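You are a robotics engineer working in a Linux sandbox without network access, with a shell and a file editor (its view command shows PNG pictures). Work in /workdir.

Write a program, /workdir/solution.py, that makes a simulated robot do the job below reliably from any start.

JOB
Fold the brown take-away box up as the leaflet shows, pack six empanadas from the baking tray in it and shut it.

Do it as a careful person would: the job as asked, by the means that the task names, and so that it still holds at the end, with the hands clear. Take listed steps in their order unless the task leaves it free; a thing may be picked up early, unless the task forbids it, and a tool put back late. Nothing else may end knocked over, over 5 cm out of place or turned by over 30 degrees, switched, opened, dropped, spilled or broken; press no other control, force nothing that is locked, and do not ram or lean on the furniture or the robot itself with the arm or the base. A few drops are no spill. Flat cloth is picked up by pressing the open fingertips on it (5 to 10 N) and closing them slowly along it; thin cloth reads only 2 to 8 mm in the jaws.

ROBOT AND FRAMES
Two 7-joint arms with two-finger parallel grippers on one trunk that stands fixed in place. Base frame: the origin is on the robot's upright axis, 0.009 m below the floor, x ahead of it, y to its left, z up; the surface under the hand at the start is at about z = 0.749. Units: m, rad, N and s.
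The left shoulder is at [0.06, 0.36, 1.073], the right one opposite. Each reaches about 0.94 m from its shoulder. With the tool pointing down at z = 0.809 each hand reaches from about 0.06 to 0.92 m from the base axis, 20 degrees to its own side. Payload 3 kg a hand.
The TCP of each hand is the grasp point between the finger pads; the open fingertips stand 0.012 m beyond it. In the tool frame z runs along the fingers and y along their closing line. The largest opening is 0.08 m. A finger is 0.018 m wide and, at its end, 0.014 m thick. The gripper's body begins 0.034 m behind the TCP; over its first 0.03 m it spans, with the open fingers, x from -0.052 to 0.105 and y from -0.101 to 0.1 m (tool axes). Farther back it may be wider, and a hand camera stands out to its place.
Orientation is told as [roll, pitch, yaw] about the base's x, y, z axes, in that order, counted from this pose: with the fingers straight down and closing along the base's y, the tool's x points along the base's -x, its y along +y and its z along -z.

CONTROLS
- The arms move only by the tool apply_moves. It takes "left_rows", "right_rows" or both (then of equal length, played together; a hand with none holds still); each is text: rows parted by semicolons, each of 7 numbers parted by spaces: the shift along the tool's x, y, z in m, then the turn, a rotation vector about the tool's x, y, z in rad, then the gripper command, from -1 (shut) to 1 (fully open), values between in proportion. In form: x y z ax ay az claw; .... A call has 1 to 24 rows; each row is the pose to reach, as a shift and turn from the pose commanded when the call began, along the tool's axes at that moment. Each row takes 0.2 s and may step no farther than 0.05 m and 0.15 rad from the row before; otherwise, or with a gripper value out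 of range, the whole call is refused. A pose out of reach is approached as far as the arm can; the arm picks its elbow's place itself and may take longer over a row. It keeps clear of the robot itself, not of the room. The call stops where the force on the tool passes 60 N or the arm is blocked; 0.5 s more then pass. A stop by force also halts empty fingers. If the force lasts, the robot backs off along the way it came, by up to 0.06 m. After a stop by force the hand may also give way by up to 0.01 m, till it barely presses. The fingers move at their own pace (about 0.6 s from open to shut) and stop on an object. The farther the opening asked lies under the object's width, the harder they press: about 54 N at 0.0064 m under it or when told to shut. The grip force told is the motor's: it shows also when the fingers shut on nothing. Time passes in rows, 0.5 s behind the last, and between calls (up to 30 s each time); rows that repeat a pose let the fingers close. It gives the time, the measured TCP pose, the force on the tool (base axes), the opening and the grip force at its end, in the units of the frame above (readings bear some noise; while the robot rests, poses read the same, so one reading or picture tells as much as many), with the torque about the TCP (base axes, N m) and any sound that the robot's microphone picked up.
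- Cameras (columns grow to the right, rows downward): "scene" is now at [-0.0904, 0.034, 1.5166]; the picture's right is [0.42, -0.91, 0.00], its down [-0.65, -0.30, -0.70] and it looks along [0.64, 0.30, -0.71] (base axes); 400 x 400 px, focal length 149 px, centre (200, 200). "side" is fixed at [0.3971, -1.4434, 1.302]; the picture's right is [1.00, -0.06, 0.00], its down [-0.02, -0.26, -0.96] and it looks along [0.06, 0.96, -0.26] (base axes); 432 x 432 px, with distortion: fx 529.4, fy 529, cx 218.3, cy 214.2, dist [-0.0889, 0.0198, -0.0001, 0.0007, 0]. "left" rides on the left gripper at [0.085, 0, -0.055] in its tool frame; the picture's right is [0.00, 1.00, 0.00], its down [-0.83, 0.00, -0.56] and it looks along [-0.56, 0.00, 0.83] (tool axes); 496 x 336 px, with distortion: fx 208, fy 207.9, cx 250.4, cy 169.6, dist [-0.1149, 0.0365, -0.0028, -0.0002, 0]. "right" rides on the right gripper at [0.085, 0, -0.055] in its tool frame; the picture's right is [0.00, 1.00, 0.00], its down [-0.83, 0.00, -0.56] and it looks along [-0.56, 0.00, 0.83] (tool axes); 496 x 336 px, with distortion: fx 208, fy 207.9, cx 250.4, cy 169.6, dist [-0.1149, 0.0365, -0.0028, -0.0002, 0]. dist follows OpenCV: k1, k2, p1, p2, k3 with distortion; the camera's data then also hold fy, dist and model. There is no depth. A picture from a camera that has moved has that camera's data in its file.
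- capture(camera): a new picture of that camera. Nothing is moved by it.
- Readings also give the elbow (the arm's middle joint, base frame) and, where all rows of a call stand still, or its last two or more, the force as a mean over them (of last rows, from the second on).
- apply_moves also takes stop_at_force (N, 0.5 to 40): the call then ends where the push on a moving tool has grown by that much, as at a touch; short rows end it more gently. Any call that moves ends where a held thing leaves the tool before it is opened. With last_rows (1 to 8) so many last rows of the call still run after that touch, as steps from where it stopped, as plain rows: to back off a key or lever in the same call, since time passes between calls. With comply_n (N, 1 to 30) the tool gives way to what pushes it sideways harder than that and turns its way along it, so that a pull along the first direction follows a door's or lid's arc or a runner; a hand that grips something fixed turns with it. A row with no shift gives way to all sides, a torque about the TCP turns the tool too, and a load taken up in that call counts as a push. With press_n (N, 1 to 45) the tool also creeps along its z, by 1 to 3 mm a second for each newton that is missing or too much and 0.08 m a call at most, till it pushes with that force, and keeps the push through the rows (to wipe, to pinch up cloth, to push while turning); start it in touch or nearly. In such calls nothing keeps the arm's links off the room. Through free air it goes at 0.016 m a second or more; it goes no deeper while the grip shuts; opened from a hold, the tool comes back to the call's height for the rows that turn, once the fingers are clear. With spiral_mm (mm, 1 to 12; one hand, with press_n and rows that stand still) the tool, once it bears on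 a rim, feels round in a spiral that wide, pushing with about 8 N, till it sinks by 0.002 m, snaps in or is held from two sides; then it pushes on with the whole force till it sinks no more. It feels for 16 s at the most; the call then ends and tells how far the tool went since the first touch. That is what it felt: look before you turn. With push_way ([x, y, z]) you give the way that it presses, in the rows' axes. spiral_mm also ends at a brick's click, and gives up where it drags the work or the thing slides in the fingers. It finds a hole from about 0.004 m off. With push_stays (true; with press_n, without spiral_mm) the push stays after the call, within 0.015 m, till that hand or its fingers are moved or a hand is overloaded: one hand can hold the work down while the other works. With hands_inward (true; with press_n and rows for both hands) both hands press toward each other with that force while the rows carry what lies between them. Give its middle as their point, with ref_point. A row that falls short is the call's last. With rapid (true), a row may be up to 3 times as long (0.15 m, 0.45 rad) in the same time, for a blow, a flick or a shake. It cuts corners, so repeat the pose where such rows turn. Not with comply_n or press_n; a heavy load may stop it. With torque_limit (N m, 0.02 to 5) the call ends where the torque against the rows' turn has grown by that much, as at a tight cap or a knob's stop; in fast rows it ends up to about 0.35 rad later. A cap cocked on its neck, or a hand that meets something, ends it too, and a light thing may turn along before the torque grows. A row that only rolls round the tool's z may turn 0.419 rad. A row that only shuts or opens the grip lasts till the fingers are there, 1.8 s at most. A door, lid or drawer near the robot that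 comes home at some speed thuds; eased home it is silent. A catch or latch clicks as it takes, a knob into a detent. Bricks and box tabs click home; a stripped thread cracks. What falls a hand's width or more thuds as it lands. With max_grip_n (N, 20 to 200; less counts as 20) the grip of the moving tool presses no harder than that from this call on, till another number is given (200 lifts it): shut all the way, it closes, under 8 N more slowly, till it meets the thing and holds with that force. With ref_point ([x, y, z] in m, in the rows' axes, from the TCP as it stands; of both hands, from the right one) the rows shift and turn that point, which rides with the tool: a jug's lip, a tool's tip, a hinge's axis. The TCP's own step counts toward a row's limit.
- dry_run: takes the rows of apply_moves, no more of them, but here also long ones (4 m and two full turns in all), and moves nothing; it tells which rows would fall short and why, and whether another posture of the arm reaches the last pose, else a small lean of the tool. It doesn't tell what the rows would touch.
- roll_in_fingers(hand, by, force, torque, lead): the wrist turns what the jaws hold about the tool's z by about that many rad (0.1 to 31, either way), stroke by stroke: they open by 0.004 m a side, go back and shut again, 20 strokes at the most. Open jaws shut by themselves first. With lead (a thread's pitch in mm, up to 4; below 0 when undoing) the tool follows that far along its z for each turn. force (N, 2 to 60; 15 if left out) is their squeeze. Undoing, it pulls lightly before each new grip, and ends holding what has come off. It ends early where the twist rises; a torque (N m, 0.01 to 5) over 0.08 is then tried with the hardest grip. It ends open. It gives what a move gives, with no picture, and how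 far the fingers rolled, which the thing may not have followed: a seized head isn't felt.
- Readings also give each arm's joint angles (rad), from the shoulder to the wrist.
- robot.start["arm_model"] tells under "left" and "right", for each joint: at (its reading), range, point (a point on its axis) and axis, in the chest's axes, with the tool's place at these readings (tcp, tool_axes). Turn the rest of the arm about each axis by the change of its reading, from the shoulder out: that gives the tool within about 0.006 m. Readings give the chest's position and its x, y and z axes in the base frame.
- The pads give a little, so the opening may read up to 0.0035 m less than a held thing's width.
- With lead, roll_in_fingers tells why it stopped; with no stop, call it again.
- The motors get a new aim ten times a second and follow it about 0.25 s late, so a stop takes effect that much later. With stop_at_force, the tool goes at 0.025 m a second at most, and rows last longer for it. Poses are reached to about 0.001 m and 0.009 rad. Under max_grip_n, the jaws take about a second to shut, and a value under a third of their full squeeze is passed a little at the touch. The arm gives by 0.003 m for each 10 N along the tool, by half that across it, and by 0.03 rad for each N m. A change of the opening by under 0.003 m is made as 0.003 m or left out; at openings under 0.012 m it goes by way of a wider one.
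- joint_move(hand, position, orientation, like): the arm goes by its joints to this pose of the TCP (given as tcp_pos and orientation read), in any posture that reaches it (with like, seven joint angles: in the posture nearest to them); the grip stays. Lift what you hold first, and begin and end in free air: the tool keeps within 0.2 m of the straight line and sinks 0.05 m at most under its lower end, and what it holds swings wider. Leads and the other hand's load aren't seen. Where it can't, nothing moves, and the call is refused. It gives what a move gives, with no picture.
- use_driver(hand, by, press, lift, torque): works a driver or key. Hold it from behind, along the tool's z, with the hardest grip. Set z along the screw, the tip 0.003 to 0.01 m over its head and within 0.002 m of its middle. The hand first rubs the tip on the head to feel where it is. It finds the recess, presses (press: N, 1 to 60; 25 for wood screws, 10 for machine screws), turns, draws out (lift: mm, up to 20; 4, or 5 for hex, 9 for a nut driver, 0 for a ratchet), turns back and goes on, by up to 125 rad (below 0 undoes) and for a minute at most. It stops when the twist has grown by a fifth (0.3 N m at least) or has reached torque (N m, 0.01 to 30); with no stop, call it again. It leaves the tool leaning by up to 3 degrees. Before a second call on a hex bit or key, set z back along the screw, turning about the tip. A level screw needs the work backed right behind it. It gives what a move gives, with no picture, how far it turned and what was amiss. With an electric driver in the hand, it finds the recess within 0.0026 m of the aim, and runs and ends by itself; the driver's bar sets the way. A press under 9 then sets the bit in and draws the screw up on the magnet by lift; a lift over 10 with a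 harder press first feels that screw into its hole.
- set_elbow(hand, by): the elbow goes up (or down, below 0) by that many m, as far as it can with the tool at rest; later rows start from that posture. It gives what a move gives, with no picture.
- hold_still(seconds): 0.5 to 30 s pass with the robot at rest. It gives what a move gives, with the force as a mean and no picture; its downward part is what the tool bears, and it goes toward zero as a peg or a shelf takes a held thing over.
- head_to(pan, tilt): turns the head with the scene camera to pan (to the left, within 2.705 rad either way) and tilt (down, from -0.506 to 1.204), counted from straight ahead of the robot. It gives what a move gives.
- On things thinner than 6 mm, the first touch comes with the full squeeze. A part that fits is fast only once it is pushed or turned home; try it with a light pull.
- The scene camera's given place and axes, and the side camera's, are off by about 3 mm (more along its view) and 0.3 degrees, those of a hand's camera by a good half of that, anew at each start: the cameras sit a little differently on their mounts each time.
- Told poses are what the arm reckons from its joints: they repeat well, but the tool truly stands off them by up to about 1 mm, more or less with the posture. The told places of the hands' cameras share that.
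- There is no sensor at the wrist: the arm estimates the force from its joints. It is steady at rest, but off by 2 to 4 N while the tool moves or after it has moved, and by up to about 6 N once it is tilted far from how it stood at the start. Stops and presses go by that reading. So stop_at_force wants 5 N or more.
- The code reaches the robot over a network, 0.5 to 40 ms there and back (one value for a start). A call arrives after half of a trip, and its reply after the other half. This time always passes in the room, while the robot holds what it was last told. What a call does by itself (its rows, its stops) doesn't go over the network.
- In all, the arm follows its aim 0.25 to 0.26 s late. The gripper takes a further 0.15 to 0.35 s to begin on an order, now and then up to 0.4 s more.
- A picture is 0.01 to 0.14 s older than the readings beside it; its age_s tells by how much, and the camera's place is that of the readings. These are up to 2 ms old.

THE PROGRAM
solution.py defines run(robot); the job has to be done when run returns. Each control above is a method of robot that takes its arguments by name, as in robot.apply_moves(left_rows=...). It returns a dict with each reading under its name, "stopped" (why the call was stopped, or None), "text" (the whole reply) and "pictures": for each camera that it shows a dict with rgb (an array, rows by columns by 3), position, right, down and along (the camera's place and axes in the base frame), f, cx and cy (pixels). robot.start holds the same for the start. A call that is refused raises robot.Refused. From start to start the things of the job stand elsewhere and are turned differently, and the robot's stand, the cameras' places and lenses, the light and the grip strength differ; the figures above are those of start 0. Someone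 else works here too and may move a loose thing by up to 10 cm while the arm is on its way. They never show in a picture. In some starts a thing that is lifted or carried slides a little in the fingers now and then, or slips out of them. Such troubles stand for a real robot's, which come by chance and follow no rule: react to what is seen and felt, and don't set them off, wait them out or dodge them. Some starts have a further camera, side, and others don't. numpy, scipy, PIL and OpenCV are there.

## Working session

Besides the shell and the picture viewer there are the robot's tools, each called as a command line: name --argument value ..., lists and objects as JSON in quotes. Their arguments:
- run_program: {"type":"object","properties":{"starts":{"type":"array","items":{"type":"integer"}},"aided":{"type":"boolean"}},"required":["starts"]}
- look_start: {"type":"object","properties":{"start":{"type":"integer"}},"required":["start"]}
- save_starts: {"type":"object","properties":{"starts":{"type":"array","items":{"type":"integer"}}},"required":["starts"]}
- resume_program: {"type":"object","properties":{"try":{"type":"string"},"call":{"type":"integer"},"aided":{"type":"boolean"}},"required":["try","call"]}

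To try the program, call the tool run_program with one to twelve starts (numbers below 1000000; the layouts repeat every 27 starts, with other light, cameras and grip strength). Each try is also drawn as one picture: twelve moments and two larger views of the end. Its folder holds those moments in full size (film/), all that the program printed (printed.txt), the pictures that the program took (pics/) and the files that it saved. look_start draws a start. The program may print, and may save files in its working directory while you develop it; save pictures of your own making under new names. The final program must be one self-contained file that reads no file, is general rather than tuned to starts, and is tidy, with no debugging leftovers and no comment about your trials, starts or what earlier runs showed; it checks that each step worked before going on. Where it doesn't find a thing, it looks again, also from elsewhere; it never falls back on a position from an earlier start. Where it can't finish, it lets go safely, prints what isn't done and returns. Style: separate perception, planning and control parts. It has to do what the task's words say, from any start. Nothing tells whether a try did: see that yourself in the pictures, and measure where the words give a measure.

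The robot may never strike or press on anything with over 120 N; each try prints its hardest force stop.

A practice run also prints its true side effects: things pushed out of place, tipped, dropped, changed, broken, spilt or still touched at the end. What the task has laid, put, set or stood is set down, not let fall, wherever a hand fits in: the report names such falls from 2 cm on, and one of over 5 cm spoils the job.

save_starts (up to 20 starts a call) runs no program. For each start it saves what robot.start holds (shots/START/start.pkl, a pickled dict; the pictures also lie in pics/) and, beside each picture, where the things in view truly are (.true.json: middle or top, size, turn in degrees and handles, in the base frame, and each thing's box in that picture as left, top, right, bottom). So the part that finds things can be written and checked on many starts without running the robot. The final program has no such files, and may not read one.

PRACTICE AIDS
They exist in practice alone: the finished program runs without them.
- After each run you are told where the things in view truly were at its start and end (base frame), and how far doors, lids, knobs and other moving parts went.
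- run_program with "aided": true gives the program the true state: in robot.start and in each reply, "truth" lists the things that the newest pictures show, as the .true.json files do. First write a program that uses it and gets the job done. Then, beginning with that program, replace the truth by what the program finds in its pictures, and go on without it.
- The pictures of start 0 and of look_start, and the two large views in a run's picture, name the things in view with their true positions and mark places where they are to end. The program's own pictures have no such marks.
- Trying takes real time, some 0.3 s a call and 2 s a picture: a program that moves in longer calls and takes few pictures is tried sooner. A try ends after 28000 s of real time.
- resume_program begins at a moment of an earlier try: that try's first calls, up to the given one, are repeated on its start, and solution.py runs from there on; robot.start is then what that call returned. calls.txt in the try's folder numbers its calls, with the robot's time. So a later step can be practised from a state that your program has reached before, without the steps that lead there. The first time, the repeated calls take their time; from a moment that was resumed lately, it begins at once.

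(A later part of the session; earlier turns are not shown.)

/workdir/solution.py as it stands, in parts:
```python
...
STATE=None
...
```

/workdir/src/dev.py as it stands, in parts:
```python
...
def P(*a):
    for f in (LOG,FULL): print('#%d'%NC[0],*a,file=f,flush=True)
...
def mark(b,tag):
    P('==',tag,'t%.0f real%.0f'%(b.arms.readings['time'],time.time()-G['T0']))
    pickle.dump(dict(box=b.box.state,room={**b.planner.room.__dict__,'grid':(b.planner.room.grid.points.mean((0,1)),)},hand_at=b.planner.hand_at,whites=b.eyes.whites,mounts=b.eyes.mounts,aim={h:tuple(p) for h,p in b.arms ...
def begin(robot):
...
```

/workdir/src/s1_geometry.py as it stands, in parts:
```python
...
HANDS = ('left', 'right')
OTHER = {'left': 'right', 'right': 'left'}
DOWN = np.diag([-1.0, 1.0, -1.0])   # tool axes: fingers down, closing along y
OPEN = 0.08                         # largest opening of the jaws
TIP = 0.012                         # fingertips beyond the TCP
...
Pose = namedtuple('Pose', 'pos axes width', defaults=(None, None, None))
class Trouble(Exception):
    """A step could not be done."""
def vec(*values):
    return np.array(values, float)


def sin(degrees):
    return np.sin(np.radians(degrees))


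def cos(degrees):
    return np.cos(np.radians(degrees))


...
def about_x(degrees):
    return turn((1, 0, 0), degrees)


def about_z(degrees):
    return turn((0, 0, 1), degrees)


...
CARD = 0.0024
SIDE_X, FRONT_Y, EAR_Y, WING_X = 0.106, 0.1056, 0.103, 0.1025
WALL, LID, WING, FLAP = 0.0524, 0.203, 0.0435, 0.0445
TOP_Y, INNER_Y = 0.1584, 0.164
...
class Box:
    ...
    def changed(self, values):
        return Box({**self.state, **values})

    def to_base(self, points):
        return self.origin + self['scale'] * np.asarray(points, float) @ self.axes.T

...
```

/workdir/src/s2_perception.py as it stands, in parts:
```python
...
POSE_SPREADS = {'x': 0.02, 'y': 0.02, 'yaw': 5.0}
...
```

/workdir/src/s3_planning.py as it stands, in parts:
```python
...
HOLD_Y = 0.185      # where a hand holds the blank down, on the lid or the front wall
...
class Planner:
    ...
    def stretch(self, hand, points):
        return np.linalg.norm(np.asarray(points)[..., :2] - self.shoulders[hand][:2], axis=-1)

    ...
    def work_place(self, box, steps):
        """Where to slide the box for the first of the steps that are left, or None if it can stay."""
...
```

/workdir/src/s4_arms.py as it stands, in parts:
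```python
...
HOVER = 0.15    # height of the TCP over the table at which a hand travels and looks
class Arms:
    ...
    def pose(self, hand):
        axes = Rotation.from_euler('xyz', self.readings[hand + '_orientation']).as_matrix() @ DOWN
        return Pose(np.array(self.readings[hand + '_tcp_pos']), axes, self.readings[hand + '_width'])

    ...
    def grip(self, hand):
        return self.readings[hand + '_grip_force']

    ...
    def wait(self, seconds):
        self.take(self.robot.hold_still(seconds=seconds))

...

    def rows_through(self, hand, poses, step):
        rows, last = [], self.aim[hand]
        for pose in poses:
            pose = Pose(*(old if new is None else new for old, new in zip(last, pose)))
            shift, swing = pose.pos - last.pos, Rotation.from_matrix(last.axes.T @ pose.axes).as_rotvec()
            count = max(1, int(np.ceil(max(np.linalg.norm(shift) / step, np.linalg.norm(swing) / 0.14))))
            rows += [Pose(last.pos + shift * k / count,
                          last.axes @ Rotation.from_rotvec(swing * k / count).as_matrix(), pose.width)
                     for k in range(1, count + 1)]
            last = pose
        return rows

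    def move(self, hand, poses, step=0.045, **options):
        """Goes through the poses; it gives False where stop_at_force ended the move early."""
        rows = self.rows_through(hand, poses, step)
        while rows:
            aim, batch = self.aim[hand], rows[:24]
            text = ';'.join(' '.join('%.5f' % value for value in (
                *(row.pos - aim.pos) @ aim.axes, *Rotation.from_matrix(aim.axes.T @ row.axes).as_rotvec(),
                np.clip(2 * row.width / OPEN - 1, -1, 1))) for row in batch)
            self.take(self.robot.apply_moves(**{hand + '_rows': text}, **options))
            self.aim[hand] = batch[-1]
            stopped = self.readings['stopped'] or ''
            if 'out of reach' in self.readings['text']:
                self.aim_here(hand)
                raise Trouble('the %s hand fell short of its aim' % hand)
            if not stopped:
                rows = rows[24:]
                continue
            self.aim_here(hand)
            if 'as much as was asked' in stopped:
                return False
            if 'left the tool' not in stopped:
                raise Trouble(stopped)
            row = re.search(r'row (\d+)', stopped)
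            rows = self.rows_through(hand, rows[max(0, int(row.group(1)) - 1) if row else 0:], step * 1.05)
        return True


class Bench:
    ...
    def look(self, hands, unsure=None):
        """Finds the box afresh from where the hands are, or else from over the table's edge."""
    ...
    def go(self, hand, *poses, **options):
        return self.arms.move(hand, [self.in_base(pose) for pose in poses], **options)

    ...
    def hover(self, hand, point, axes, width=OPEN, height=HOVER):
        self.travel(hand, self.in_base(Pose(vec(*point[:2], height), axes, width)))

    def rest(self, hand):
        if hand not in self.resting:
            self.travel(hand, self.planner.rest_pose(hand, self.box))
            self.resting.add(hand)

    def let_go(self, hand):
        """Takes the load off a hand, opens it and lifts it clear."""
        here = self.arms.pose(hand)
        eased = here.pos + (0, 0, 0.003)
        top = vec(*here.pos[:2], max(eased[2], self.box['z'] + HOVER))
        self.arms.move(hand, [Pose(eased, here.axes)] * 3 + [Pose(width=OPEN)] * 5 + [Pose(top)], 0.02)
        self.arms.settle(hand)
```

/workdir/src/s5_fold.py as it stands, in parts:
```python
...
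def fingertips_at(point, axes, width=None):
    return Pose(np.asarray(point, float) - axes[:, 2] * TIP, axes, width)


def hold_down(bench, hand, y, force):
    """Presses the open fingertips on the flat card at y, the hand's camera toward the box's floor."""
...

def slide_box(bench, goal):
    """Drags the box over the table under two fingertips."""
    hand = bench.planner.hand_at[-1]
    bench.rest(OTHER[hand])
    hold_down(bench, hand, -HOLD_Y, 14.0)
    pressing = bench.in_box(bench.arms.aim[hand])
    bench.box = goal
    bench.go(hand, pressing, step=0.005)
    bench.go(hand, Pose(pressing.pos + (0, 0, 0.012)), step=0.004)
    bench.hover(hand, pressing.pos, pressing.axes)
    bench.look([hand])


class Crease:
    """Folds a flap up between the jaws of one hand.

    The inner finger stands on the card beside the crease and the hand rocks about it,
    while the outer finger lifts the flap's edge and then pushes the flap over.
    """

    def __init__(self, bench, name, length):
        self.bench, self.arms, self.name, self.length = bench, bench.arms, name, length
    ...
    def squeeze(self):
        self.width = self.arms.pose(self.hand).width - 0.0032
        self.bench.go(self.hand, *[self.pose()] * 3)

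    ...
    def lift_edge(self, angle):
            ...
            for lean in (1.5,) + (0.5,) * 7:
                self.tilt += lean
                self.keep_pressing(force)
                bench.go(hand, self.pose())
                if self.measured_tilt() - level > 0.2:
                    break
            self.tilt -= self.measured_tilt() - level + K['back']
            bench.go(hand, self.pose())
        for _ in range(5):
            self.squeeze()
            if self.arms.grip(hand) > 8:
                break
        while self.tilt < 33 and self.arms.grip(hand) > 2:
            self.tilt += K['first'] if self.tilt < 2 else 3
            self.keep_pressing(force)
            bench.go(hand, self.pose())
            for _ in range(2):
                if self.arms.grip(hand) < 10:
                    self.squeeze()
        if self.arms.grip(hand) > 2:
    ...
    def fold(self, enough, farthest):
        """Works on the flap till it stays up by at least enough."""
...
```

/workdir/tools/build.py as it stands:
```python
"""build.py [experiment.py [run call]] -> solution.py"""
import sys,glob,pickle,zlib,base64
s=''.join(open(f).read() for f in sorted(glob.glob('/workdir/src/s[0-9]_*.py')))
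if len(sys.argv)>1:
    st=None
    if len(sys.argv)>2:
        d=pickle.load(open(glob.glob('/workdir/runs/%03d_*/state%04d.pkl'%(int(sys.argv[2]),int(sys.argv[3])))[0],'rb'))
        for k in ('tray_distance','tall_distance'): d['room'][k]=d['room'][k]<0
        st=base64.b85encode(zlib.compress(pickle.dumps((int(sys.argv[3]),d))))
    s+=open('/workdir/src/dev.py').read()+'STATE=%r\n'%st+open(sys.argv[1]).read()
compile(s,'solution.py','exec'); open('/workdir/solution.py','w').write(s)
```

```bash
cd /workdir; d=$(ls -d runs/*|tail -1); awk -F'[# ]' '($2>=44&&$2<=49)||($2>=74&&$2<=100)||($2>=164&&$2<=212)' $d/full.txt
```

```text
#44 look 0.95 d[ 0 -1 -1] y0
#45 hold_down:805 r[  -1 -184   22] t-0.1 F[ 0 -1  1] w79.9/80.0 g0 
#46 hold_down:806 r[   0 -184   13] t0.0 F[-4 -4 11] w79.9/80.0 g0 
#47 slide_box:816 r[   0 -179   13] t0.0 F[-4  8 10] w79.9/80.0 g0 d[53 46 -1] y-28
#48 slide_box:817 r[   0 -184   21] t-0.1 F[ 0 -1  0] w79.9/80.0 g0 
#49 travel:769 r[   0 -184  151] t-0.2 F[0 0 0] w79.9/80.0 g0 
#74 stand:859 l[  0 178  18] t-1.9 F[-1  2  2] w79.9/79.0 g0 
#75 stand:860 l[  0 178  12] t-1.4 F[-14  -2  27] w79.7/79.0 g0 
#76 lift_edge:883 l[  0 178  12] t-1.3 F[-11   0  22] w79.9/79.0 g0 
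#77 lift_edge:883 l[  0 178  12] t-1.2 F[-13   0  25] w79.9/79.0 g0 
#78 lift_edge:887 l[  1 178  12] t-1.3 F[-13  -2  26] w79.9/79.0 g0 
#79 squeeze:864 l[  1 178  12] t-1.3 F[-12   0  25] w78.7/76.7 g9 
#80 lift_edge:895 l[  1 176  16] t4.5 F[-9  2 22] w76.8/76.7 g0 
#81 squeeze:864 l[  1 174  16] t4.2 F[-11   0  23] w73.9/73.6 g0 
#82 squeeze:864 l[  1 172  16] t4.6 F[-10   1  24] w70.8/70.7 g0 
#83 leave:868 l[  0 192 101] t6.1 F[2 3 0] w79.7/80.0 g0 
#84 travel:769 l[  0 164 150] t0.1 F[-1  1  0] w79.7/80.0 g0 
#85 look 0.98 d[ 0 -2 -1] y-0 inn 1(0)
#86 stand:859 l[  0 178  18] t-1.8 F[0 3 2] w79.7/79.0 g0 
#87 stand:860 l[  0 178  12] t-1.4 F[-14  -2  26] w79.7/79.0 g0 
#88 lift_edge:883 l[  0 178  12] t-1.3 F[-13  -1  23] w79.7/79.0 g0 
#89 lift_edge:883 l[  0 178  12] t-1.2 F[-10   0  25] w79.7/79.0 g0 
#90 lift_edge:883 l[  1 178  12] t-1.2 F[-11   1  26] w79.9/79.0 g0 
#91 lift_edge:883 l[  1 178  12] t-0.8 F[-9  0 26] w79.9/79.0 g1 
#92 lift_edge:887 l[  0 178  12] t-1.3 F[-11   0  29] w79.9/79.0 g0 
#93 squeeze:864 l[  1 177  12] t-1.3 F[-11   1  29] w76.8/76.7 g1 
#94 squeeze:864 l[  1 176  12] t-1.3 F[-10   2  29] w75.1/73.6 g6 
#95 squeeze:864 l[  1 176  12] t-1.3 F[-10   3  29] w74.9/71.9 g14 
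#96 lift_edge:895 l[  1 174  17] t4.8 F[-10   4  26] w74.4/71.9 g11 inn=5 top=4
#97 lift_edge:895 l[  1 173  18] t7.8 F[-8  5 27] w74.2/71.9 g10 inn=7 top=7
#98 lift_edge:895 l[  1 172  20] t10.8 F[-11   5  26] w73.9/71.9 g8 inn=9 top=9
#99 squeeze:864 l[  1 172  20] t10.7 F[-10   5  26] w73.7/70.7 g14 
#100 lift_edge:895 l[  1 171  23] t13.7 F[-11   6  29] w73.2/70.7 g12 inn=12 top=11
#164 stand:859 r[ 112 -276   18] t1.7 F[ 1 -1  0] w79.9/79.0 g0 
#165 stand:860 r[ 112 -276   12] t1.3 F[-12  -8  26] w79.4/79.0 g0 
#166 lift_edge:883 r[ 112 -276   12] t1.2 F[-7 -6 22] w79.9/79.0 g0 
#167 lift_edge:883 r[ 112 -276   12] t1.2 F[-5 -5 24] w79.9/79.0 g0 
#168 lift_edge:883 r[ 112 -276   12] t0.9 F[-6 -6 26] w79.9/79.0 g0 
#169 lift_edge:887 r[ 112 -276   12] t1.2 F[-8 -7 27] w79.9/79.0 g0 
#170 squeeze:864 r[ 111 -276   12] t1.2 F[-9 -7 28] w78.2/76.7 g6 
#171 squeeze:864 r[ 110 -275   12] t1.2 F[-9 -7 27] w76.6/75.0 g7 
#172 squeeze:864 r[ 110 -275   12] t1.2 F[-8 -6 27] w74.9/73.4 g6 
#173 squeeze:864 r[ 109 -275   12] t1.3 F[-5 -6 26] w74.4/71.7 g11 
#174 lift_edge:895 r[ 107 -275   17] t-5.3 F[-5 -7 25] w72.2/71.7 g1 
#175 squeeze:864 r[ 106 -275   16] t-5.2 F[-6 -6 25] w69.6/69.0 g2 
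#176 squeeze:864 r[ 104 -275   16] t-5.4 F[-7 -5 27] w67.0/66.4 g2 
#177 lift_edge:895 r[ 103 -275   18] t-8.1 F[-6 -6 25] w66.7/66.4 g1 
#178 squeeze:864 r[ 102 -275   18] t-8.5 F[-4 -7 27] w63.8/63.5 g0 
#179 squeeze:864 r[ 100 -275   18] t-8.2 F[-5 -5 27] w61.2/60.6 g1 
#180 leave:868 r[ 119 -276  103] t-9.9 F[ 0 -2 -1] w79.9/80.0 g0 
#181 travel:769 r[ 102 -276  150] t-0.2 F[ 0 -2  0] w79.9/80.0 g0 
#182 look 0.97 d[ 0  1 -1] y-1 W+ 4(0)
#183 stand:859 r[ 112 -275   19] t1.8 F[0 1 0] w79.9/79.0 g0 
#184 stand:860 r[ 111 -275   12] t1.3 F[-13  -6  25] w79.4/79.0 g0 
#185 lift_edge:883 r[ 112 -275   12] t1.3 F[-10  -5  23] w79.9/79.0 g0 
#186 lift_edge:883 r[ 112 -275   12] t1.2 F[-10  -5  24] w79.9/79.0 g0 
#187 lift_edge:883 r[ 112 -275   12] t1.0 F[-9 -6 26] w79.9/79.0 g1 
#188 lift_edge:887 r[ 112 -275   12] t1.2 F[-12  -6  28] w79.9/79.0 g1 
#189 squeeze:864 r[ 111 -275   12] t1.2 F[-11  -5  27] w78.7/76.7 g8 
#190 lift_edge:895 r[ 109 -274   17] t-5.1 F[-8 -4 25] w77.5/76.7 g2 
#191 squeeze:864 r[ 108 -274   17] t-4.9 F[-7 -3 23] w74.9/74.3 g3 
#192 squeeze:864 r[ 107 -275   16] t-5.1 F[-7 -4 24] w72.5/71.7 g2 
#193 lift_edge:895 r[ 106 -275   18] t-7.9 F[-5 -7 25] w72.2/71.7 g1 
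#194 squeeze:864 r[ 105 -275   18] t-8.1 F[-7 -6 25] w69.6/69.0 g2 
#195 squeeze:864 r[ 103 -274   18] t-8.3 F[-7 -5 25] w67.0/66.4 g1 
#196 leave:868 r[ 123 -275  104] t-9.5 F[-1  1 -1] w79.7/80.0 g0 
#197 travel:769 r[ 103 -275  150] t0.0 F[ 0  0 -1] w79.7/80.0 g0 
#198 look 0.98 d[ 0  1 -1] y-1 W+ 3(0)
#199 stand:859 r[ 111 -275   19] t1.8 F[-1  1  0] w79.7/79.0 g0 
#200 stand:860 r[ 111 -275   12] t1.3 F[-14  -5  25] w79.2/79.0 g0 
#201 lift_edge:883 r[ 112 -275   12] t1.2 F[-11  -5  24] w79.9/79.0 g2 
#202 lift_edge:883 r[ 112 -275   12] t1.2 F[-11  -5  25] w79.9/79.0 g2 
#203 lift_edge:883 r[ 112 -275   12] t0.9 F[-10  -4  25] w79.9/79.0 g2 
#204 lift_edge:887 r[ 112 -275   12] t1.2 F[-12  -6  28] w79.9/79.0 g2 
#205 squeeze:864 r[ 111 -275   12] t1.2 F[-10  -4  27] w79.0/76.7 g9 
#206 lift_edge:895 r[ 109 -275   17] t-5.0 F[-5 -3 22] w77.5/76.7 g2 
#207 squeeze:864 r[ 108 -275   17] t-4.8 F[-6 -5 24] w74.9/74.3 g3 
#208 squeeze:864 r[ 107 -275   17] t-5.0 F[-7 -5 25] w72.2/71.7 g2 
#209 lift_edge:895 r[ 106 -275   18] t-7.8 F[-5 -3 25] w72.0/71.7 g0 
#210 squeeze:864 r[ 104 -275   18] t-8.1 F[-6 -3 24] w69.1/68.8 g1 
#211 squeeze:864 r[ 103 -275   18] t-8.1 F[-6 -3 26] w66.5/65.9 g1 
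#212 leave:868 r[ 122 -275  104] t-9.5 F[-1 -1  0] w79.9/80.0 g0 
#212 == flap t263 real221
```

```bash
cd /workdir; cat runs/024*/log.txt | cut -c1-200 | sed 's/[LR]BE=[0-9]* //g'; cat runs/031*/log.txt | cut -c1-150
```

```text
#233 pinch F [ 2 -1  2] w2.4 g23 IW=88 WT=2 RFE=88 LFE=92 box[0 0 1] y-169 t0 
#234 lift 30 F [-1 11  0] w2.6 g24 IW=84 BW=4 WT=2 FW=8 RFE=88 LFE=92 box[0 0 8] y-169 t4 
#235 lift 60 F [1 5 2] w2.4 g21 IW=46 WT=-1 FW=56 RFE=88 LFE=92 box[ 1 -1  1] y-169 t0 
#236 lift 88 F [0 3 6] w2.4 g21 IW=23 WT=-2 FW=84 RFE=88 LFE=92 box[ 1 -1  1] y-169 t0 
#238 back F [ 4  0 -2] w2.4 g21 IW=50 WT=-1 FW=48 RFE=88 LFE=92 box[ 1 -1  1] y-169 t0 
#240 free F [ 0 -1 -1] w40.3 g0 IW=50 WT=-1 FW=46 RFE=88 box[ 1 -1  1] y-169 t0 
#241 start F [ 2 -2  1] w40.3 g0 IW=50 WT=-1 FW=46 RFE=88 box[0 0 1] y-169 t0 
#242 r1 F [-1  2  1] w40.3 g0 WT=2 IW=75 FW=71 RFE=88 LFE=92 box[0 0 1] y-169 t0 
#243 r2 F [0 2 0] w40.5 g0 WT=3 IW=75 FW=88 RFE=89 LFE=92 box[0 0 1] y-169 t0 
#245 r3 F [0 4 9] w42.9 g0 WT=7 IW=91 FW=91 LFE=94 RFE=92 box[0 0 1] y-169 t0 
#246 r4 F [-5  3 23] w34.1 g0 IW=106 WT=12 FW=91 LFE=91 RFE=91 box[0 0 1] y-169 t0 
#248 r5 F [-5 -2 32] w29.3 g13 IW=113 WT=21 FW=90 LFE=90 RFE=90 box[0 0 1] y-169 t0 
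#249 r6 F [-2 -7 26] w25.0 g12 IW=115 WT=31 FW=90 LFE=90 RFE=90 box[0 0 1] y-169 t0 
#250 r7 F [ 0 -5 13] w14.4 g12 IW=118 FW=90 WT=49 LFE=90 RFE=90 box[0 0 1] y-169 t0 
#252 r8 F [-1 -2 13] w7.4 g45 IW=124 FW=90 WT=56 LFE=90 RFE=90 box[0 0 1] y-169 t0 
#253 r9 F [-7  3 31] w7.4 g45 IW=123 FW=90 WT=56 LFE=90 RFE=90 box[0 0 1] y-169 t0 
#253 dz0 w11.5 y101.4 z21.7 WT51.7 IW121.9 FW90.3 [ 1. -3.  0.] w11.5 g2  []
#254 dz10 w11.5 y102.3 z11.6 WT54.4 IW122.2 FW90.4 [-4. -0. 13.] w11.5 g1  []
#255 dz6 w11.5 y101.1 z10.4 WT70.1 IW106.1 FW90.5 [-5.  2. 23.] w11.4 g0  []
#256 dz3 w11.5 y101.1 z10.4 WT70.3 IW105.8 FW90.5 [-7.  2. 29.] w11.4 g0  []
#257 dz-7 w11.5 y101.3 z10.4 WT70.2 IW105.9 FW90.3 [-3. -1. 16.] w11.5 g1  []
#258 dz0 w8.1 y102.7 z10.5 WT70.0 IW107.9 FW89.8 [ 1. -1.  0.] w10.9 g4 stopped in row 6 (left hand): the held thing left the tool; the commanded pose
#259 dz3 w8.1 y101.9 z10.5 WT68.3 IW108.6 FW90.5 [ 0. -0.  9.] w11.8 g1  []
#260 dz3 w8.1 y102.0 z10.5 WT69.3 IW110.0 FW90.2 [-1.  3. 14.] w8.3 g3  []
#261 dz3 w8.1 y102.0 z10.2 WT72.2 IW107.2 FW90.0 [-3.  3. 20.] w8.3 g3  []
#262 dz3 w8.1 y101.3 z9.8 WT77.8 IW101.4 FW89.9 [-5.  5. 26.] w8.6 g5  []
#263 dz3 w8.1 y101.3 z9.3 WT83.4 IW95.7 FW89.8 [-7.  6. 31.] w9.0 g6  ['heard: click, click']
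#264 dz3 w8.1 y101.1 z9.2 WT83.9 IW95.3 FW89.8 [-9.  8. 37.] w9.0 g6  []
#265 dz0 w8.1 y101.1 z8.9 WT85.7 IW93.5 FW89.8 [-8.  7. 36.] w9.0 g7  []
#266 dz0 w11.5 y101.2 z9.2 WT85.5 IW93.7 FW89.5 [ 1.  1. -1.] w11.2 g0  []
#267 dz-10 w11.5 y101.1 z8.9 WT87.6 IW91.6 FW89.5 [ 4. -4. 11.] w11.2 g0  []
#268 dz0 w60 y101.1 z9.0 WT87.6 IW91.6 FW89.5 [ 2. -0. -2.] w59.8 g0  []
#269 up y101.4 z121.1 WT87.6 IW91.6 FW89.5 [ 1.  1. -1.] w59.8 g0  []
#270 up y101.4 z121.1 WT87.6 IW91.6 FW89.5 [ 1.  1. -1.] w59.8 g0  []
```

```bash
cd /workdir; python - <<'EOF'
s=open('src/s5_fold.py').read()
i=s.index('def slide_box'); j=s.index('class Crease')
s=s[:i]+'''def pinch(bench, hand):
    """Shuts the jaws gently on a piece of card, and checks that it is between them."""
    bench.go(hand, Pose(width=0.0), max_grip_n=20)
    if not 0.001 < bench.arms.pose(hand).width < 0.012:
        raise Trouble('the jaws missed the card')


def slide_box(bench, goal):
    """Takes the box by a side that stands up and slides it over the table."""
    planner = bench.planner
    spots = [vec(sx * (SIDE_X + 0.04 * cos(bench.box['side', sx])), 0, 0.028)
             for sx in (-1, 1) if bench.box['side', sx] > 60]
    hand, spot = min(((hand, spot) for hand in HANDS for spot in spots), key=lambda option: max(
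        planner.stretch(option[0], box.to_base(option[1])) for box in (bench.box, goal)))
    axes = bench.upright(hand, spot, 90)
    bench.rest(OTHER[hand])
    bench.hover(hand, spot, axes)
    bench.look([hand])
    bench.go(hand, Pose(vec(*spot[:2], HOVER), axes, 0.05), fingertips_at(spot, axes), step=0.03)
    pinch(bench, hand)
    bench.box = bench.box.changed({name: goal[name] for name in POSE_SPREADS})
    bench.go(hand, fingertips_at(spot, axes), step=0.008, swing=0.03)
    bench.go(hand, Pose(width=OPEN))
    bench.hover(hand, spot, axes)
    bench.look([hand])


'''+s[j:]
s=s.replace('''        for _ in range(5):
            self.squeeze()
            if self.arms.grip(hand) > 8:
                break''','''        for _ in range(8):
            self.squeeze()
            if self.arms.grip(hand) > (12.5 if flat else 8):
                break''')
s+='''

def fold_ear(bench, hand, sx, sy):
    """Turns an ear in round the end of its side, and squeezes the two together so that it stays."""
    axes = about_z(-90 * sy) @ DOWN

    def at(outer, beyond, width=0.079, z=0.025):
        """The outer finger so far inside the side's crease, both so far beyond the side's end."""
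        return fingertips_at((sx * (SIDE_X - outer - width / 2), sy * (EAR_Y + beyond), z), axes, width)

    astride = at(-0.028, 0.045, z=0.014)
    bench.hover(hand, astride.pos, axes)
    bench.look([hand])
    bench.go(hand, Pose(vec(*astride.pos[:2], HOVER), axes), astride, step=0.03, max_grip_n=200)
    bench.go(hand, at(0, 0.045, z=0.014), at(0.022, 0.035, z=0.016), *[at(0.036, 0.01, z=0.018)] * 6, step=0.006)
    bench.go(hand, at(0.036, 0.062), at(-0.02, 0.062, 0.052), step=0.02)
    bench.go(hand, at(-0.02, 0.012, 0.052), at(-0.02, 0.008, 0.046), at(-0.02, -0.028, 0.046),
             *[at(-0.011, -0.028, 0.034)] * 2, *[at(-0.003, -0.028, 0.0223)] * 22, step=0.006)
    bench.go(hand, *[at(-0.016, -0.028, 0.042)] * 3, at(-0.016, 0.022, 0.042), step=0.006)
    bench.go(hand, at(-0.016, 0.022, 0.042, HOVER - TIP))


def fold_ears(bench, sy):
    """Folds both ears of one end in while the other hand holds the blank."""
    hand, holder = bench.planner.hand_at[sy], bench.planner.hand_at[-sy]
    bench.hover(hand, (0, sy * HOLD_Y), about_z(-90 * sy) @ DOWN)
    hold_down(bench, holder, -sy * HOLD_Y, 26.0)
    for sx in (-1, 1):
        fold_ear(bench, hand, sx, sy)
        bench.box = bench.box.changed({('ear', sx, sy): 90.0})
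    bench.hover(hand, (0, sy * HOLD_Y), about_z(-90 * sy) @ DOWN)
    bench.look([hand], {('ear', sx, sy): (0, 120) for sx in (-1, 1)})
    bench.let_go(holder)


def raise_front_wall(bench, hand, upright):
    """Takes the upturned inner wall and swings the front wall up with it."""
    def at(angle, width, radius=0.055):
        axes = about_x(0.15 * angle) @ upright
        crease = vec(0, FRONT_Y + radius * cos(angle), CARD / 2 + radius * sin(angle))
        return Pose(crease - axes[:, 2] * 0.034, axes, width)

    flat = at(0, 0.07, INNER_Y - FRONT_Y)
    bench.hover(hand, flat.pos, upright)
    bench.look([hand])
    bench.go(hand, Pose(vec(*flat.pos[:2], HOVER), upright), flat, step=0.03)
    pinch(bench, hand)
    bench.go(hand, *[at(angle, 0) for angle in (*range(10, 81, 10), 88)], step=0.008)
    bench.arms.wait(4)
    eased = at(50, 0.04, 0.057)
    bench.go(hand, at(70, 0, 0.057), eased._replace(width=0), step=0.008)
    bench.go(hand, eased)
    bench.go(hand, Pose(eased.pos - eased.axes[:, 2] * 0.05), step=0.02)


def astride_front_wall(upright, y, z, lean, width):
    """The pose with the tip of the outer pad at y, z and the hand leaning out by lean."""
    axes = about_x(-lean) @ upright
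    return Pose(vec(0, y, z) - axes @ vec(0, np.sign(upright[1, 1]) * width / 2, TIP), axes, width)


def roll_inner_wall(bench, hand, upright):
    """The outer finger keeps the front wall up while the inner one rolls the inner wall over the ears."""
    def at(z, lean, width, y=0.108):
        return astride_front_wall(upright, y, z, lean, width)

    bench.go(hand, at(0.135, 0, 0.042, 0.21), at(0.045, 35, 0.042, 0.21), step=0.03, max_grip_n=200)
    bench.go(hand, at(0.045, 35, 0.042), at(0.04, 15, 0.042), step=0.006, swing=0.1)
    bench.go(hand, at(0.034, 5, 0.038), *[at(0.03, 0, 0.034)] * 4, *[at(0.024, 0, 0.028)] * 2,
             *[at(0.018, 0, 0.022)] * 4, *[at(0.015, 0, 0.015)] * 3, step=0.006, swing=0.1)
    for force in (20, 45):
        bench.go(hand, *[at(0.014, 0, 0.008)._replace(width=0)] * 6, max_grip_n=force)


def latch_inner_wall(bench, hand, upright):
    """Presses the wall's top down with the hand's body while the jaws guide the tabs to their slots."""
    arms = bench.arms

    def at(z, width):
        return fingertips_at((0, 0.1022, z), upright, width)

    heard = arms.clicks
    for guide in (0.0081, 0.0076, 0.0086, 0.0081, 0.0072, 0.0078):
        bench.go(hand, *[at(0.011, 0.0115)] * 7, max_grip_n=200)
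        bench.go(hand, *[at(0, 0.0115)] * 8, step=0.002)
        bench.go(hand, at(0.009, 0.0115), step=0.003)
        bench.go(hand, *[at(0.009, guide)] * 12)
        for z in np.arange(0.003, -0.013, -0.003):
            bench.go(hand, *[at(z, guide)] * 2, step=0.0015)
            if arms.force(hand)[2] > 38:
                break
        if arms.clicks >= heard + 2:
            break
    bench.go(hand, at(0.011, guide), step=0.004)
    bench.let_go(hand)
    if arms.clicks < heard + 2:
        raise Trouble('the tabs of the front wall did not click home')


def fold_front(bench):
    hand, holder = bench.planner.hand_at[1], bench.planner.hand_at[-1]
    upright = bench.upright(hand, vec(0, FRONT_Y, 0), 0)
    Crease(bench, 'inner', 0.0495).fold(55, 120)
    hold_down(bench, holder, -HOLD_Y, 26.0)
    raise_front_wall(bench, hand, upright)
    roll_inner_wall(bench, hand, upright)
    latch_inner_wall(bench, hand, upright)
    bench.box = bench.box.changed({'front': 90.0, 'top': 88.0, 'inner': 92.0})
    bench.let_go(holder)
    bench.look([hand], {'front': (0, 100), ('side', -1): (60, 100), ('side', 1): (60, 100)})
'''
open('src/s5_fold.py','w').write(s)
s=open('src/s4_arms.py').read()
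s=s.replace("def rows_through(self, hand, poses, step):","def rows_through(self, hand, poses, step, swing):").replace("shift, swing = pose","shift, twist = pose").replace("np.linalg.norm(swing) / 0.14","np.linalg.norm(twist) / swing").replace("from_rotvec(swing *","from_rotvec(twist *").replace("step=0.045, **options","step=0.045, swing=0.14, **options").replace("(hand, poses, step)","(hand, poses, step, swing)").replace("step * 1.05)","step * 1.05, swing)")
open('src/s4_arms.py','w').write(s)
EOF
cat > src/x.py <<'EOF'
K=dict(force=30,back=0.7,first=7)
def run(robot):
    b=begin(robot)
    steps=[('side',-1),('side',1),('ear',1,1),('ear',1,-1),'front',('wing',-1),('wing',1),'flap','pack','lid']
    if STATE: steps=steps[steps.index(G['tag']):]
    try:
      for i,st in enumerate(steps):
        mark(b,st)
        g=st!=('side',-1) and b.planner.work_place(b.box,steps[i:])
        if g: slide_box(b,g)
        if st[0]=='side': Crease(b,st,WALL).fold(72,138)
        if st[0]=='wing': Crease(b,st,WING).fold(86,157)
        if st=='flap': Crease(b,st,FLAP).fold(84,157)
        if st[0]=='ear': fold_ears(b,st[2])
        if st=='front': fold_front(b)
        if st=='pack': break
    except Trouble as e: P('END',e)
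    mark(b,'end')
EOF
python tools/build.py src/x.py
cat > tools/l.sh <<'EOF'
#!/bin/bash
# l.sh n : compact logs of the last n runs
for d in $(ls -d /workdir/runs/*|tail -$1); do echo "--- $(basename $d)"; python - $d <<'PY'
import sys,re
o=''
for l in open(sys.argv[1]+'/log.txt'):
    l=l.rstrip(); m=re.match(r'#\d+ look ([\d. ]+?) *(?:d\[ *(-?\d+) +(-?\d+) +(-?\d+)\] y(-?\d+))?(?: ([A-Za-z].*))?$',l)
    if m and min(map(float,m[1].split()))>0.8 and all(abs(int(m[i] or 0))<=3 for i in (2,3,4,5)): o+=' '+m[6]+';' if m[6] else ''
    elif ' == ' in l: o+=' |'+re.sub(r"[ ()']|== | t\d+ real\d+" if 'end' not in l else '== ','',l.replace('== ','').split(' t')[0] if 'end' not in l else l)
    else: o+='\n'+l[:220]
print(o.strip())
PY
tail -4 $d/printed.txt|cut -c1-200; done
EOF
chmod +x tools/l.sh
```

```text
(no output)
```

run_program --starts '[1,3,7,21]' --aided true

```text
start 1: the program ran to its end; ended at 180 s after 120 calls; force stops 9, the hardest at 83 N; side effects: none; picture: runs/046_start1/film.png
truly, at the start (base frame, m): brown take-away box middle [0.662, 0.118, 0.751], turned 157.0 degrees; empanada middle [0.708, 0.47, 0.764], turned -20.0 degrees; brown take-away box inside top [0.661, 0.116, 0.752], turned 157.0 degrees; empanada middle [0.493, 0.456, 0.764], turned -14.0 degrees; empanada middle [0.685, 0.397, 0.764], turned -13.0 degrees; empanada middle [0.516, 0.529, 0.764], turned -19.0 degrees; empanada middle [0.589, 0.427, 0.764], turned -22.0 degrees; empanada middle [0.612, 0.499, 0.764], turned -15.0 degrees; brown take-away box right back ear middle [0.489, 0.047, 0.751], turned to 0.0 degrees (shut 90.0, open 0.0); brown take-away box right lid wing middle [0.447, -0.078, 0.751], turned to 0.0 degrees (shut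 90.0, open 0.0); brown take-away box back wall middle [0.611, -0.004, 0.751], turned to -0.0 degrees (shut 90.0, open 0.0); brown take-away box lid middle [0.562, -0.122, 0.751], turned to 0.0 degrees (shut 90.0, open 0.0); brown take-away box right side middle [0.539, 0.169, 0.751], turned to 0.0 degrees (shut 90.0, open 0.0); baking tray middle [0.601, 0.463, 0.754], turned 73.0 degrees; brown take-away box right front ear middle [0.59, 0.291, 0.751], turned to -0.0 degrees (shut 90.0, open 0.0); brown take-away box lid flap middle [0.515, -0.236, 0.751], turned to 0.0 degrees (shut 90.0, open 0.0)
truly, at the end (base frame, m): brown take-away box middle [0.75, 0.071, 0.751], turned 154.0 degrees; empanada middle [0.708, 0.47, 0.764], turned -20.0 degrees; brown take-away box inside top [0.749, 0.069, 0.752], turned 154.0 degrees; empanada middle [0.493, 0.456, 0.764], turned -14.0 degrees; empanada middle [0.685, 0.397, 0.764], turned -13.0 degrees; empanada middle [0.516, 0.529, 0.764], turned -19.0 degrees; empanada middle [0.589, 0.427, 0.764], turned -22.0 degrees; empanada middle [0.612, 0.499, 0.764], turned -15.0 degrees; brown take-away box right side middle [0.634, 0.128, 0.764], turned to 30.7 degrees (shut 90.0, open 0.0); brown take-away box right front ear middle [0.692, 0.246, 0.764], turned to -0.2 degrees (shut 90.0, open 0.0); brown take-away box right back ear middle [0.576, 0.01, 0.764], turned to -0.2 degrees (shut 90.0, open 0.0); brown take-away box front wall middle [0.808, 0.189, 0.751], turned to -0.0 degrees (shut 90.0, open 0.0); brown take-away box back wall middle [0.692, -0.048, 0.751], turned to -0.1 degrees (shut 90.0, open 0.0); brown take-away box wall top middle [0.821, 0.215, 0.751], turned to 0.0 degrees (shut 90.0, open 0.0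); brown take-away box inner wall middle [0.833, 0.241, 0.751], turned to 0.0 degrees (shut 90.0, open 0.0); brown take-away box left side middle [0.869, 0.012, 0.751], turned to 0.2 degrees (shut 90.0, open 0.0)
truly, parts that move: brown take-away box right back ear turns from 90 (shut) to 0 (open) degrees: 0 at the start, -0.2 to 0 on the way, -0.2 at the end; brown take-away box right lid wing turns from 90 (shut) to 0 (open) degrees: 0 at the start, 0 to 0 on the way, 0 at the end; brown take-away box back wall turns from 90 (shut) to 0 (open) degrees: -0 at the start, -0.1 to 0.1 on the way, -0.1 at the end; brown take-away box lid turns from 90 (shut) to 0 (open) degrees: 0 at the start, 0 to 0 on the way, 0 at the end; brown take-away box right side turns from 90 (shut) to 0 (open) degrees: 0 at the start, 0 to 57.4 on the way, 30.7 at the end; brown take-away box right front ear turns from 90 (shut) to 0 (open) degrees: -0 at the start, -0.2 to -0 on the way, -0.2 at the end; brown take-away box lid flap turns from 90 (shut) to 0 (open) degrees: 0 at the start, 0 to 0 on the way, 0 at the end; brown take-away box left lid wing turns from 90 (shut) to 0 (open) degrees: 0 at the start, 0 to 0 on the way, 0 at the end

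start 3: the program ran to its end; ended at 728 s after 422 calls; force stops 5, the hardest at 77 N; side effects: order box inner is still touched; order box lid is still touched; picture: runs/046_start3/film.png
truly, at the start (base frame, m): brown take-away box middle [0.494, -0.052, 0.744], turned 164.0 degrees; empanada middle [0.623, 0.419, 0.758], turned -17.0 degrees; brown take-away box inside top [0.494, -0.053, 0.745], turned 164.0 degrees; empanada middle [0.726, 0.382, 0.758], turned -22.0 degrees; empanada middle [0.519, 0.455, 0.758], turned -21.0 degrees; empanada middle [0.7, 0.308, 0.758], turned -15.0 degrees; empanada middle [0.493, 0.381, 0.758], turned -16.0 degrees; empanada middle [0.596, 0.345, 0.758], turned -24.0 degrees; brown take-away box left side middle [0.622, -0.088, 0.744], turned to 0.0 degrees (shut 90.0, open 0.0); brown take-away box left front ear middle [0.657, 0.039, 0.744], turned to -0.0 degrees (shut 90.0, open 0.0); brown take-away box front wall middle [0.53, 0.075, 0.744], turned to -0.0 degrees (shut 90.0, open 0.0); box leaflet middle [0.771, -0.163, 0.875], turned -93.0 degrees; brown take-away box wall top middle [0.538, 0.103, 0.744], turned to -0.0 degrees (shut 90.0, open 0.0); brown take-away box inner wall middle [0.546, 0.131, 0.744], turned to 0.0 degrees (shut 90.0, open 0.0); baking tray middle [0.61, 0.382, 0.747], turned 71.0 degrees; brown take-away box left back ear middle [0.586, -0.214, 0.744], turned to 0.0 degrees (shut 90.0, open 0.0)
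truly, at the end (base frame, m): brown take-away box middle [0.428, -0.283, 0.747], turned -176.0 degrees; empanada middle [0.623, 0.419, 0.758], turned -17.0 degrees; brown take-away box inside top [0.428, -0.285, 0.748], turned -176.0 degrees; empanada middle [0.726, 0.382, 0.758], turned -22.0 degrees; empanada middle [0.519, 0.455, 0.758], turned -21.0 degrees; empanada middle [0.7, 0.308, 0.758], turned -15.0 degrees; empanada middle [0.493, 0.381, 0.758], turned -16.0 degrees; empanada middle [0.596, 0.345, 0.758], turned -24.0 degrees; brown take-away box inner wall middle [0.42, -0.166, 0.828], turned to -20.3 degrees (shut 90.0, open 0.0); brown take-away box wall top middle [0.419, -0.159, 0.8], turned to 55.3 degrees (shut 90.0, open 0.0); brown take-away box back wall middle [0.437, -0.415, 0.744], turned to 1.5 degrees (shut 90.0, open 0.0); brown take-away box front wall middle [0.42, -0.168, 0.774], turned to 65.6 degrees (shut 90.0, open 0.0); brown take-away box lid middle [0.446, -0.542, 0.744], turned to 0.1 degrees (shut 90.0, open 0.0); brown take-away box right front ear middle [0.34, -0.186, 0.779], turned to 87.2 degrees (shut 90.0, open 0.0); brown take-away box left front ear middle [0.503, -0.175, 0.78], turned to 87.1 degrees (shut 90.0, open 0.0); brown take-away box right back ear middle [0.354, -0.393, 0.774], turned to 87.8 degrees (shut 90.0, open 0.0)
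truly, parts that move: brown take-away box left side turns from 90 (shut) to 0 (open) degrees: 0 at the start, 0 to 141.9 on the way, 79.9 at the end; brown take-away box left front ear turns from 90 (shut) to 0 (open) degrees: -0 at the start, -12.4 to 152.5 on the way, 87.1 at the end; brown take-away box front wall turns from 90 (shut) to 0 (open) degrees: -0 at the start, -0.1 to 65.6 on the way, 65.6 at the end; brown take-away box wall top turns from 90 (shut) to 0 (open) degrees: -0 at the start, -0.3 to 121.5 on the way, 55.3 at the end; brown take-away box inner wall turns from 90 (shut) to 0 (open) degrees: 0 at the start, -59.5 to 60.4 on the way, -20.3 at the end; brown take-away box left back ear turns from 90 (shut) to 0 (open) degrees: 0 at the start, -12.3 to 152.2 on the way, 87 at the end; brown take-away box right back ear turns from 90 (shut) to 0 (open) degrees: 0 at the start, -24.1 to 156.4 on the way, 87.8 at the end; brown take-away box right lid wing turns from 90 (shut) to 0 (open) degrees: 0 at the start, 0 to 0.2 on the way, 0.2 at the end

start 7: the program ran to its end; ended at 741 s after 461 calls; force stops 1, the hardest at 60 N; side effects: none; picture: runs/046_start7/film.png
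truly, at the start (base frame, m): brown take-away box middle [0.655, -0.059, 0.735], turned 174.0 degrees; empanada middle [0.799, 0.311, 0.75], turned 19.0 degrees; brown take-away box inside top [0.655, -0.06, 0.736], turned 174.0 degrees; empanada middle [0.667, 0.346, 0.75], turned 22.0 degrees; empanada middle [0.702, 0.268, 0.75], turned 27.0 degrees; empanada middle [0.896, 0.353, 0.75], turned 28.0 degrees; empanada middle [0.862, 0.432, 0.75], turned 21.0 degrees; empanada middle [0.764, 0.389, 0.75], turned 26.0 degrees; brown take-away box right side middle [0.523, -0.044, 0.735], turned to 0.0 degrees (shut 90.0, open 0.0); brown take-away box right back ear middle [0.509, -0.175, 0.735], turned to 0.0 degrees (shut 90.0, open 0.0); brown take-away box right front ear middle [0.537, 0.087, 0.735], turned to -0.0 degrees (shut 90.0, open 0.0); brown take-away box inner wall middle [0.675, 0.13, 0.735], turned to -0.0 degrees (shut 90.0, open 0.0); brown take-away box back wall middle [0.641, -0.19, 0.735], turned to -0.0 degrees (shut 90.0, open 0.0); brown take-away box front wall middle [0.669, 0.073, 0.735], turned to -0.0 degrees (shut 90.0, open 0.0); brown take-away box wall top middle [0.672, 0.102, 0.735], turned to -0.0 degrees (shut 90.0, open 0.0); brown take-away box right lid wing middle [0.504, -0.307, 0.735], turned to 0.0 degrees (shut 90.0, open 0.0)
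truly, at the end (base frame, m): brown take-away box middle [0.584, -0.063, 0.735], turned -177.0 degrees; empanada middle [0.799, 0.311, 0.75], turned 19.0 degrees; brown take-away box inside top [0.584, -0.065, 0.736], turned -177.0 degrees; empanada middle [0.667, 0.346, 0.75], turned 22.0 degrees; empanada middle [0.702, 0.268, 0.75], turned 27.0 degrees; empanada middle [0.896, 0.353, 0.75], turned 28.0 degrees; empanada middle [0.862, 0.432, 0.75], turned 21.0 degrees; empanada middle [0.764, 0.389, 0.75], turned 26.0 degrees; brown take-away box lid flap middle [0.6, -0.424, 0.757], turned to 87.6 degrees (shut 90.0, open 0.0); brown take-away box lid middle [0.596, -0.322, 0.735], turned to 0.0 degrees (shut 90.0, open 0.0); brown take-away box right lid wing middle [0.495, -0.331, 0.756], turned to 92.5 degrees (shut 90.0, open 0.0); brown take-away box left lid wing middle [0.698, -0.322, 0.756], turned to 89.3 degrees (shut 90.0, open 0.0); brown take-away box back wall middle [0.59, -0.195, 0.735], turned to -0.0 degrees (shut 90.0, open 0.0); brown take-away box right back ear middle [0.511, -0.17, 0.761], turned to 87.8 degrees (shut 90.0, open 0.0); brown take-away box left back ear middle [0.667, -0.164, 0.761], turned to 87.2 degrees (shut 90.0, open 0.0); scrap tray middle [0.665, -0.755, 0.746], turned -101.0 degrees
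truly, parts that move: brown take-away box right side turns from 90 (shut) to 0 (open) degrees: 0 at the start, 0 to 136.2 on the way, 90 at the end; brown take-away box right back ear turns from 90 (shut) to 0 (open) degrees: 0 at the start, -1.3 to 153.9 on the way, 87.8 at the end; brown take-away box right front ear turns from 90 (shut) to 0 (open) degrees: -0 at the start, -1.3 to 151.2 on the way, 89.6 at the end; brown take-away box inner wall turns from 90 (shut) to 0 (open) degrees: -0 at the start, -23 to 108.6 on the way, 90.2 at the end; brown take-away box back wall turns from 90 (shut) to 0 (open) degrees: -0 at the start, -0.6 to 0.9 on the way, -0 at the end; brown take-away box front wall turns from 90 (shut) to 0 (open) degrees: -0 at the start, -0.1 to 92.6 on the way, 89.5 at the end; brown take-away box wall top turns from 90 (shut) to 0 (open) degrees: -0 at the start, -0.2 to 92.8 on the way, 89 at the end; brown take-away box right lid wing turns from 90 (shut) to 0 (open) degrees: 0 at the start, 0 to 157.3 on the way, 92.5 at the end

start 21: the program ran to its end; ended at 642 s after 405 calls; force stops 0; side effects: order box lid is still touched; picture: runs/046_start21/film.png
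truly, at the start (base frame, m): brown take-away box middle [0.606, 0.156, 0.739], turned -162.0 degrees; empanada middle [0.677, 0.636, 0.753], turned 13.0 degrees; brown take-away box inside top [0.606, 0.155, 0.74], turned -162.0 degrees; empanada middle [0.57, 0.605, 0.753], turned 18.0 degrees; empanada middle [0.699, 0.562, 0.753], turned 20.0 degrees; empanada middle [0.591, 0.53, 0.753], turned 11.0 degrees; empanada middle [0.462, 0.573, 0.753], turned 14.0 degrees; empanada middle [0.484, 0.499, 0.753], turned 19.0 degrees; brown take-away box right back ear middle [0.519, -0.009, 0.739], turned to 0.0 degrees (shut 90.0, open 0.0); brown take-away box back wall middle [0.646, 0.03, 0.739], turned to -0.0 degrees (shut 90.0, open 0.0); brown take-away box right side middle [0.479, 0.116, 0.739], turned to 0.0 degrees (shut 90.0, open 0.0); baking tray middle [0.581, 0.568, 0.742], turned 106.0 degrees; brown take-away box right lid wing middle [0.567, -0.132, 0.739], turned to 0.0 degrees (shut 90.0, open 0.0); brown take-away box lid middle [0.684, -0.091, 0.739], turned to 0.0 degrees (shut 90.0, open 0.0); brown take-away box left back ear middle [0.772, 0.071, 0.739], turned to 0.0 degrees (shut 90.0, open 0.0); brown take-away box left side middle [0.732, 0.196, 0.739], turned to 0.0 degrees (shut 90.0, open 0.0)
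truly, at the end (base frame, m): brown take-away box middle [0.585, 0.074, 0.739], turned -173.0 degrees; empanada middle [0.677, 0.636, 0.753], turned 13.0 degrees; brown take-away box inside top [0.585, 0.073, 0.74], turned -173.0 degrees; empanada middle [0.57, 0.605, 0.753], turned 18.0 degrees; empanada middle [0.699, 0.562, 0.753], turned 20.0 degrees; empanada middle [0.591, 0.53, 0.753], turned 11.0 degrees; empanada middle [0.462, 0.573, 0.753], turned 14.0 degrees; empanada middle [0.484, 0.499, 0.753], turned 19.0 degrees; brown take-away box back wall middle [0.601, -0.057, 0.739], turned to -0.0 degrees (shut 90.0, open 0.0); brown take-away box lid middle [0.616, -0.183, 0.739], turned to 0.0 degrees (shut 90.0, open 0.0); brown take-away box wall top middle [0.573, 0.177, 0.792], turned to 71.2 degrees (shut 90.0, open 0.0); brown take-away box right back ear middle [0.52, -0.038, 0.766], turned to 88.2 degrees (shut 90.0, open 0.0); brown take-away box left back ear middle [0.675, -0.019, 0.766], turned to 87.7 degrees (shut 90.0, open 0.0); brown take-away box inner wall middle [0.573, 0.173, 0.767], turned to 106.9 degrees (shut 90.0, open 0.0); brown take-away box front wall middle [0.572, 0.179, 0.765], turned to 89.7 degrees (shut 90.0, open 0.0); brown take-away box right lid wing middle [0.494, -0.202, 0.739], turned to 0.3 degrees (shut 90.0, open 0.0)
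truly, parts that move: brown take-away box right back ear turns from 90 (shut) to 0 (open) degrees: 0 at the start, -25.4 to 153.3 on the way, 88.2 at the end; brown take-away box back wall turns from 90 (shut) to 0 (open) degrees: -0 at the start, -0.9 to 1.5 on the way, -0 at the end; brown take-away box right side turns from 90 (shut) to 0 (open) degrees: 0 at the start, 0 to 146.6 on the way, 81 at the end; brown take-away box right lid wing turns from 90 (shut) to 0 (open) degrees: 0 at the start, 0 to 0.3 on the way, 0.3 at the end; brown take-away box lid turns from 90 (shut) to 0 (open) degrees: 0 at the start, 0 to 0.8 on the way, 0 at the end; brown take-away box left back ear turns from 90 (shut) to 0 (open) degrees: 0 at the start, -12.8 to 152.3 on the way, 87.7 at the end; brown take-away box left side turns from 90 (shut) to 0 (open) degrees: 0 at the start, 0 to 142.1 on the way, 78.6 at the end; brown take-away box inner wall turns from 90 (shut) to 0 (open) degrees: -0 at the start, -28.6 to 107.8 on the way, 106.9 at the end
```

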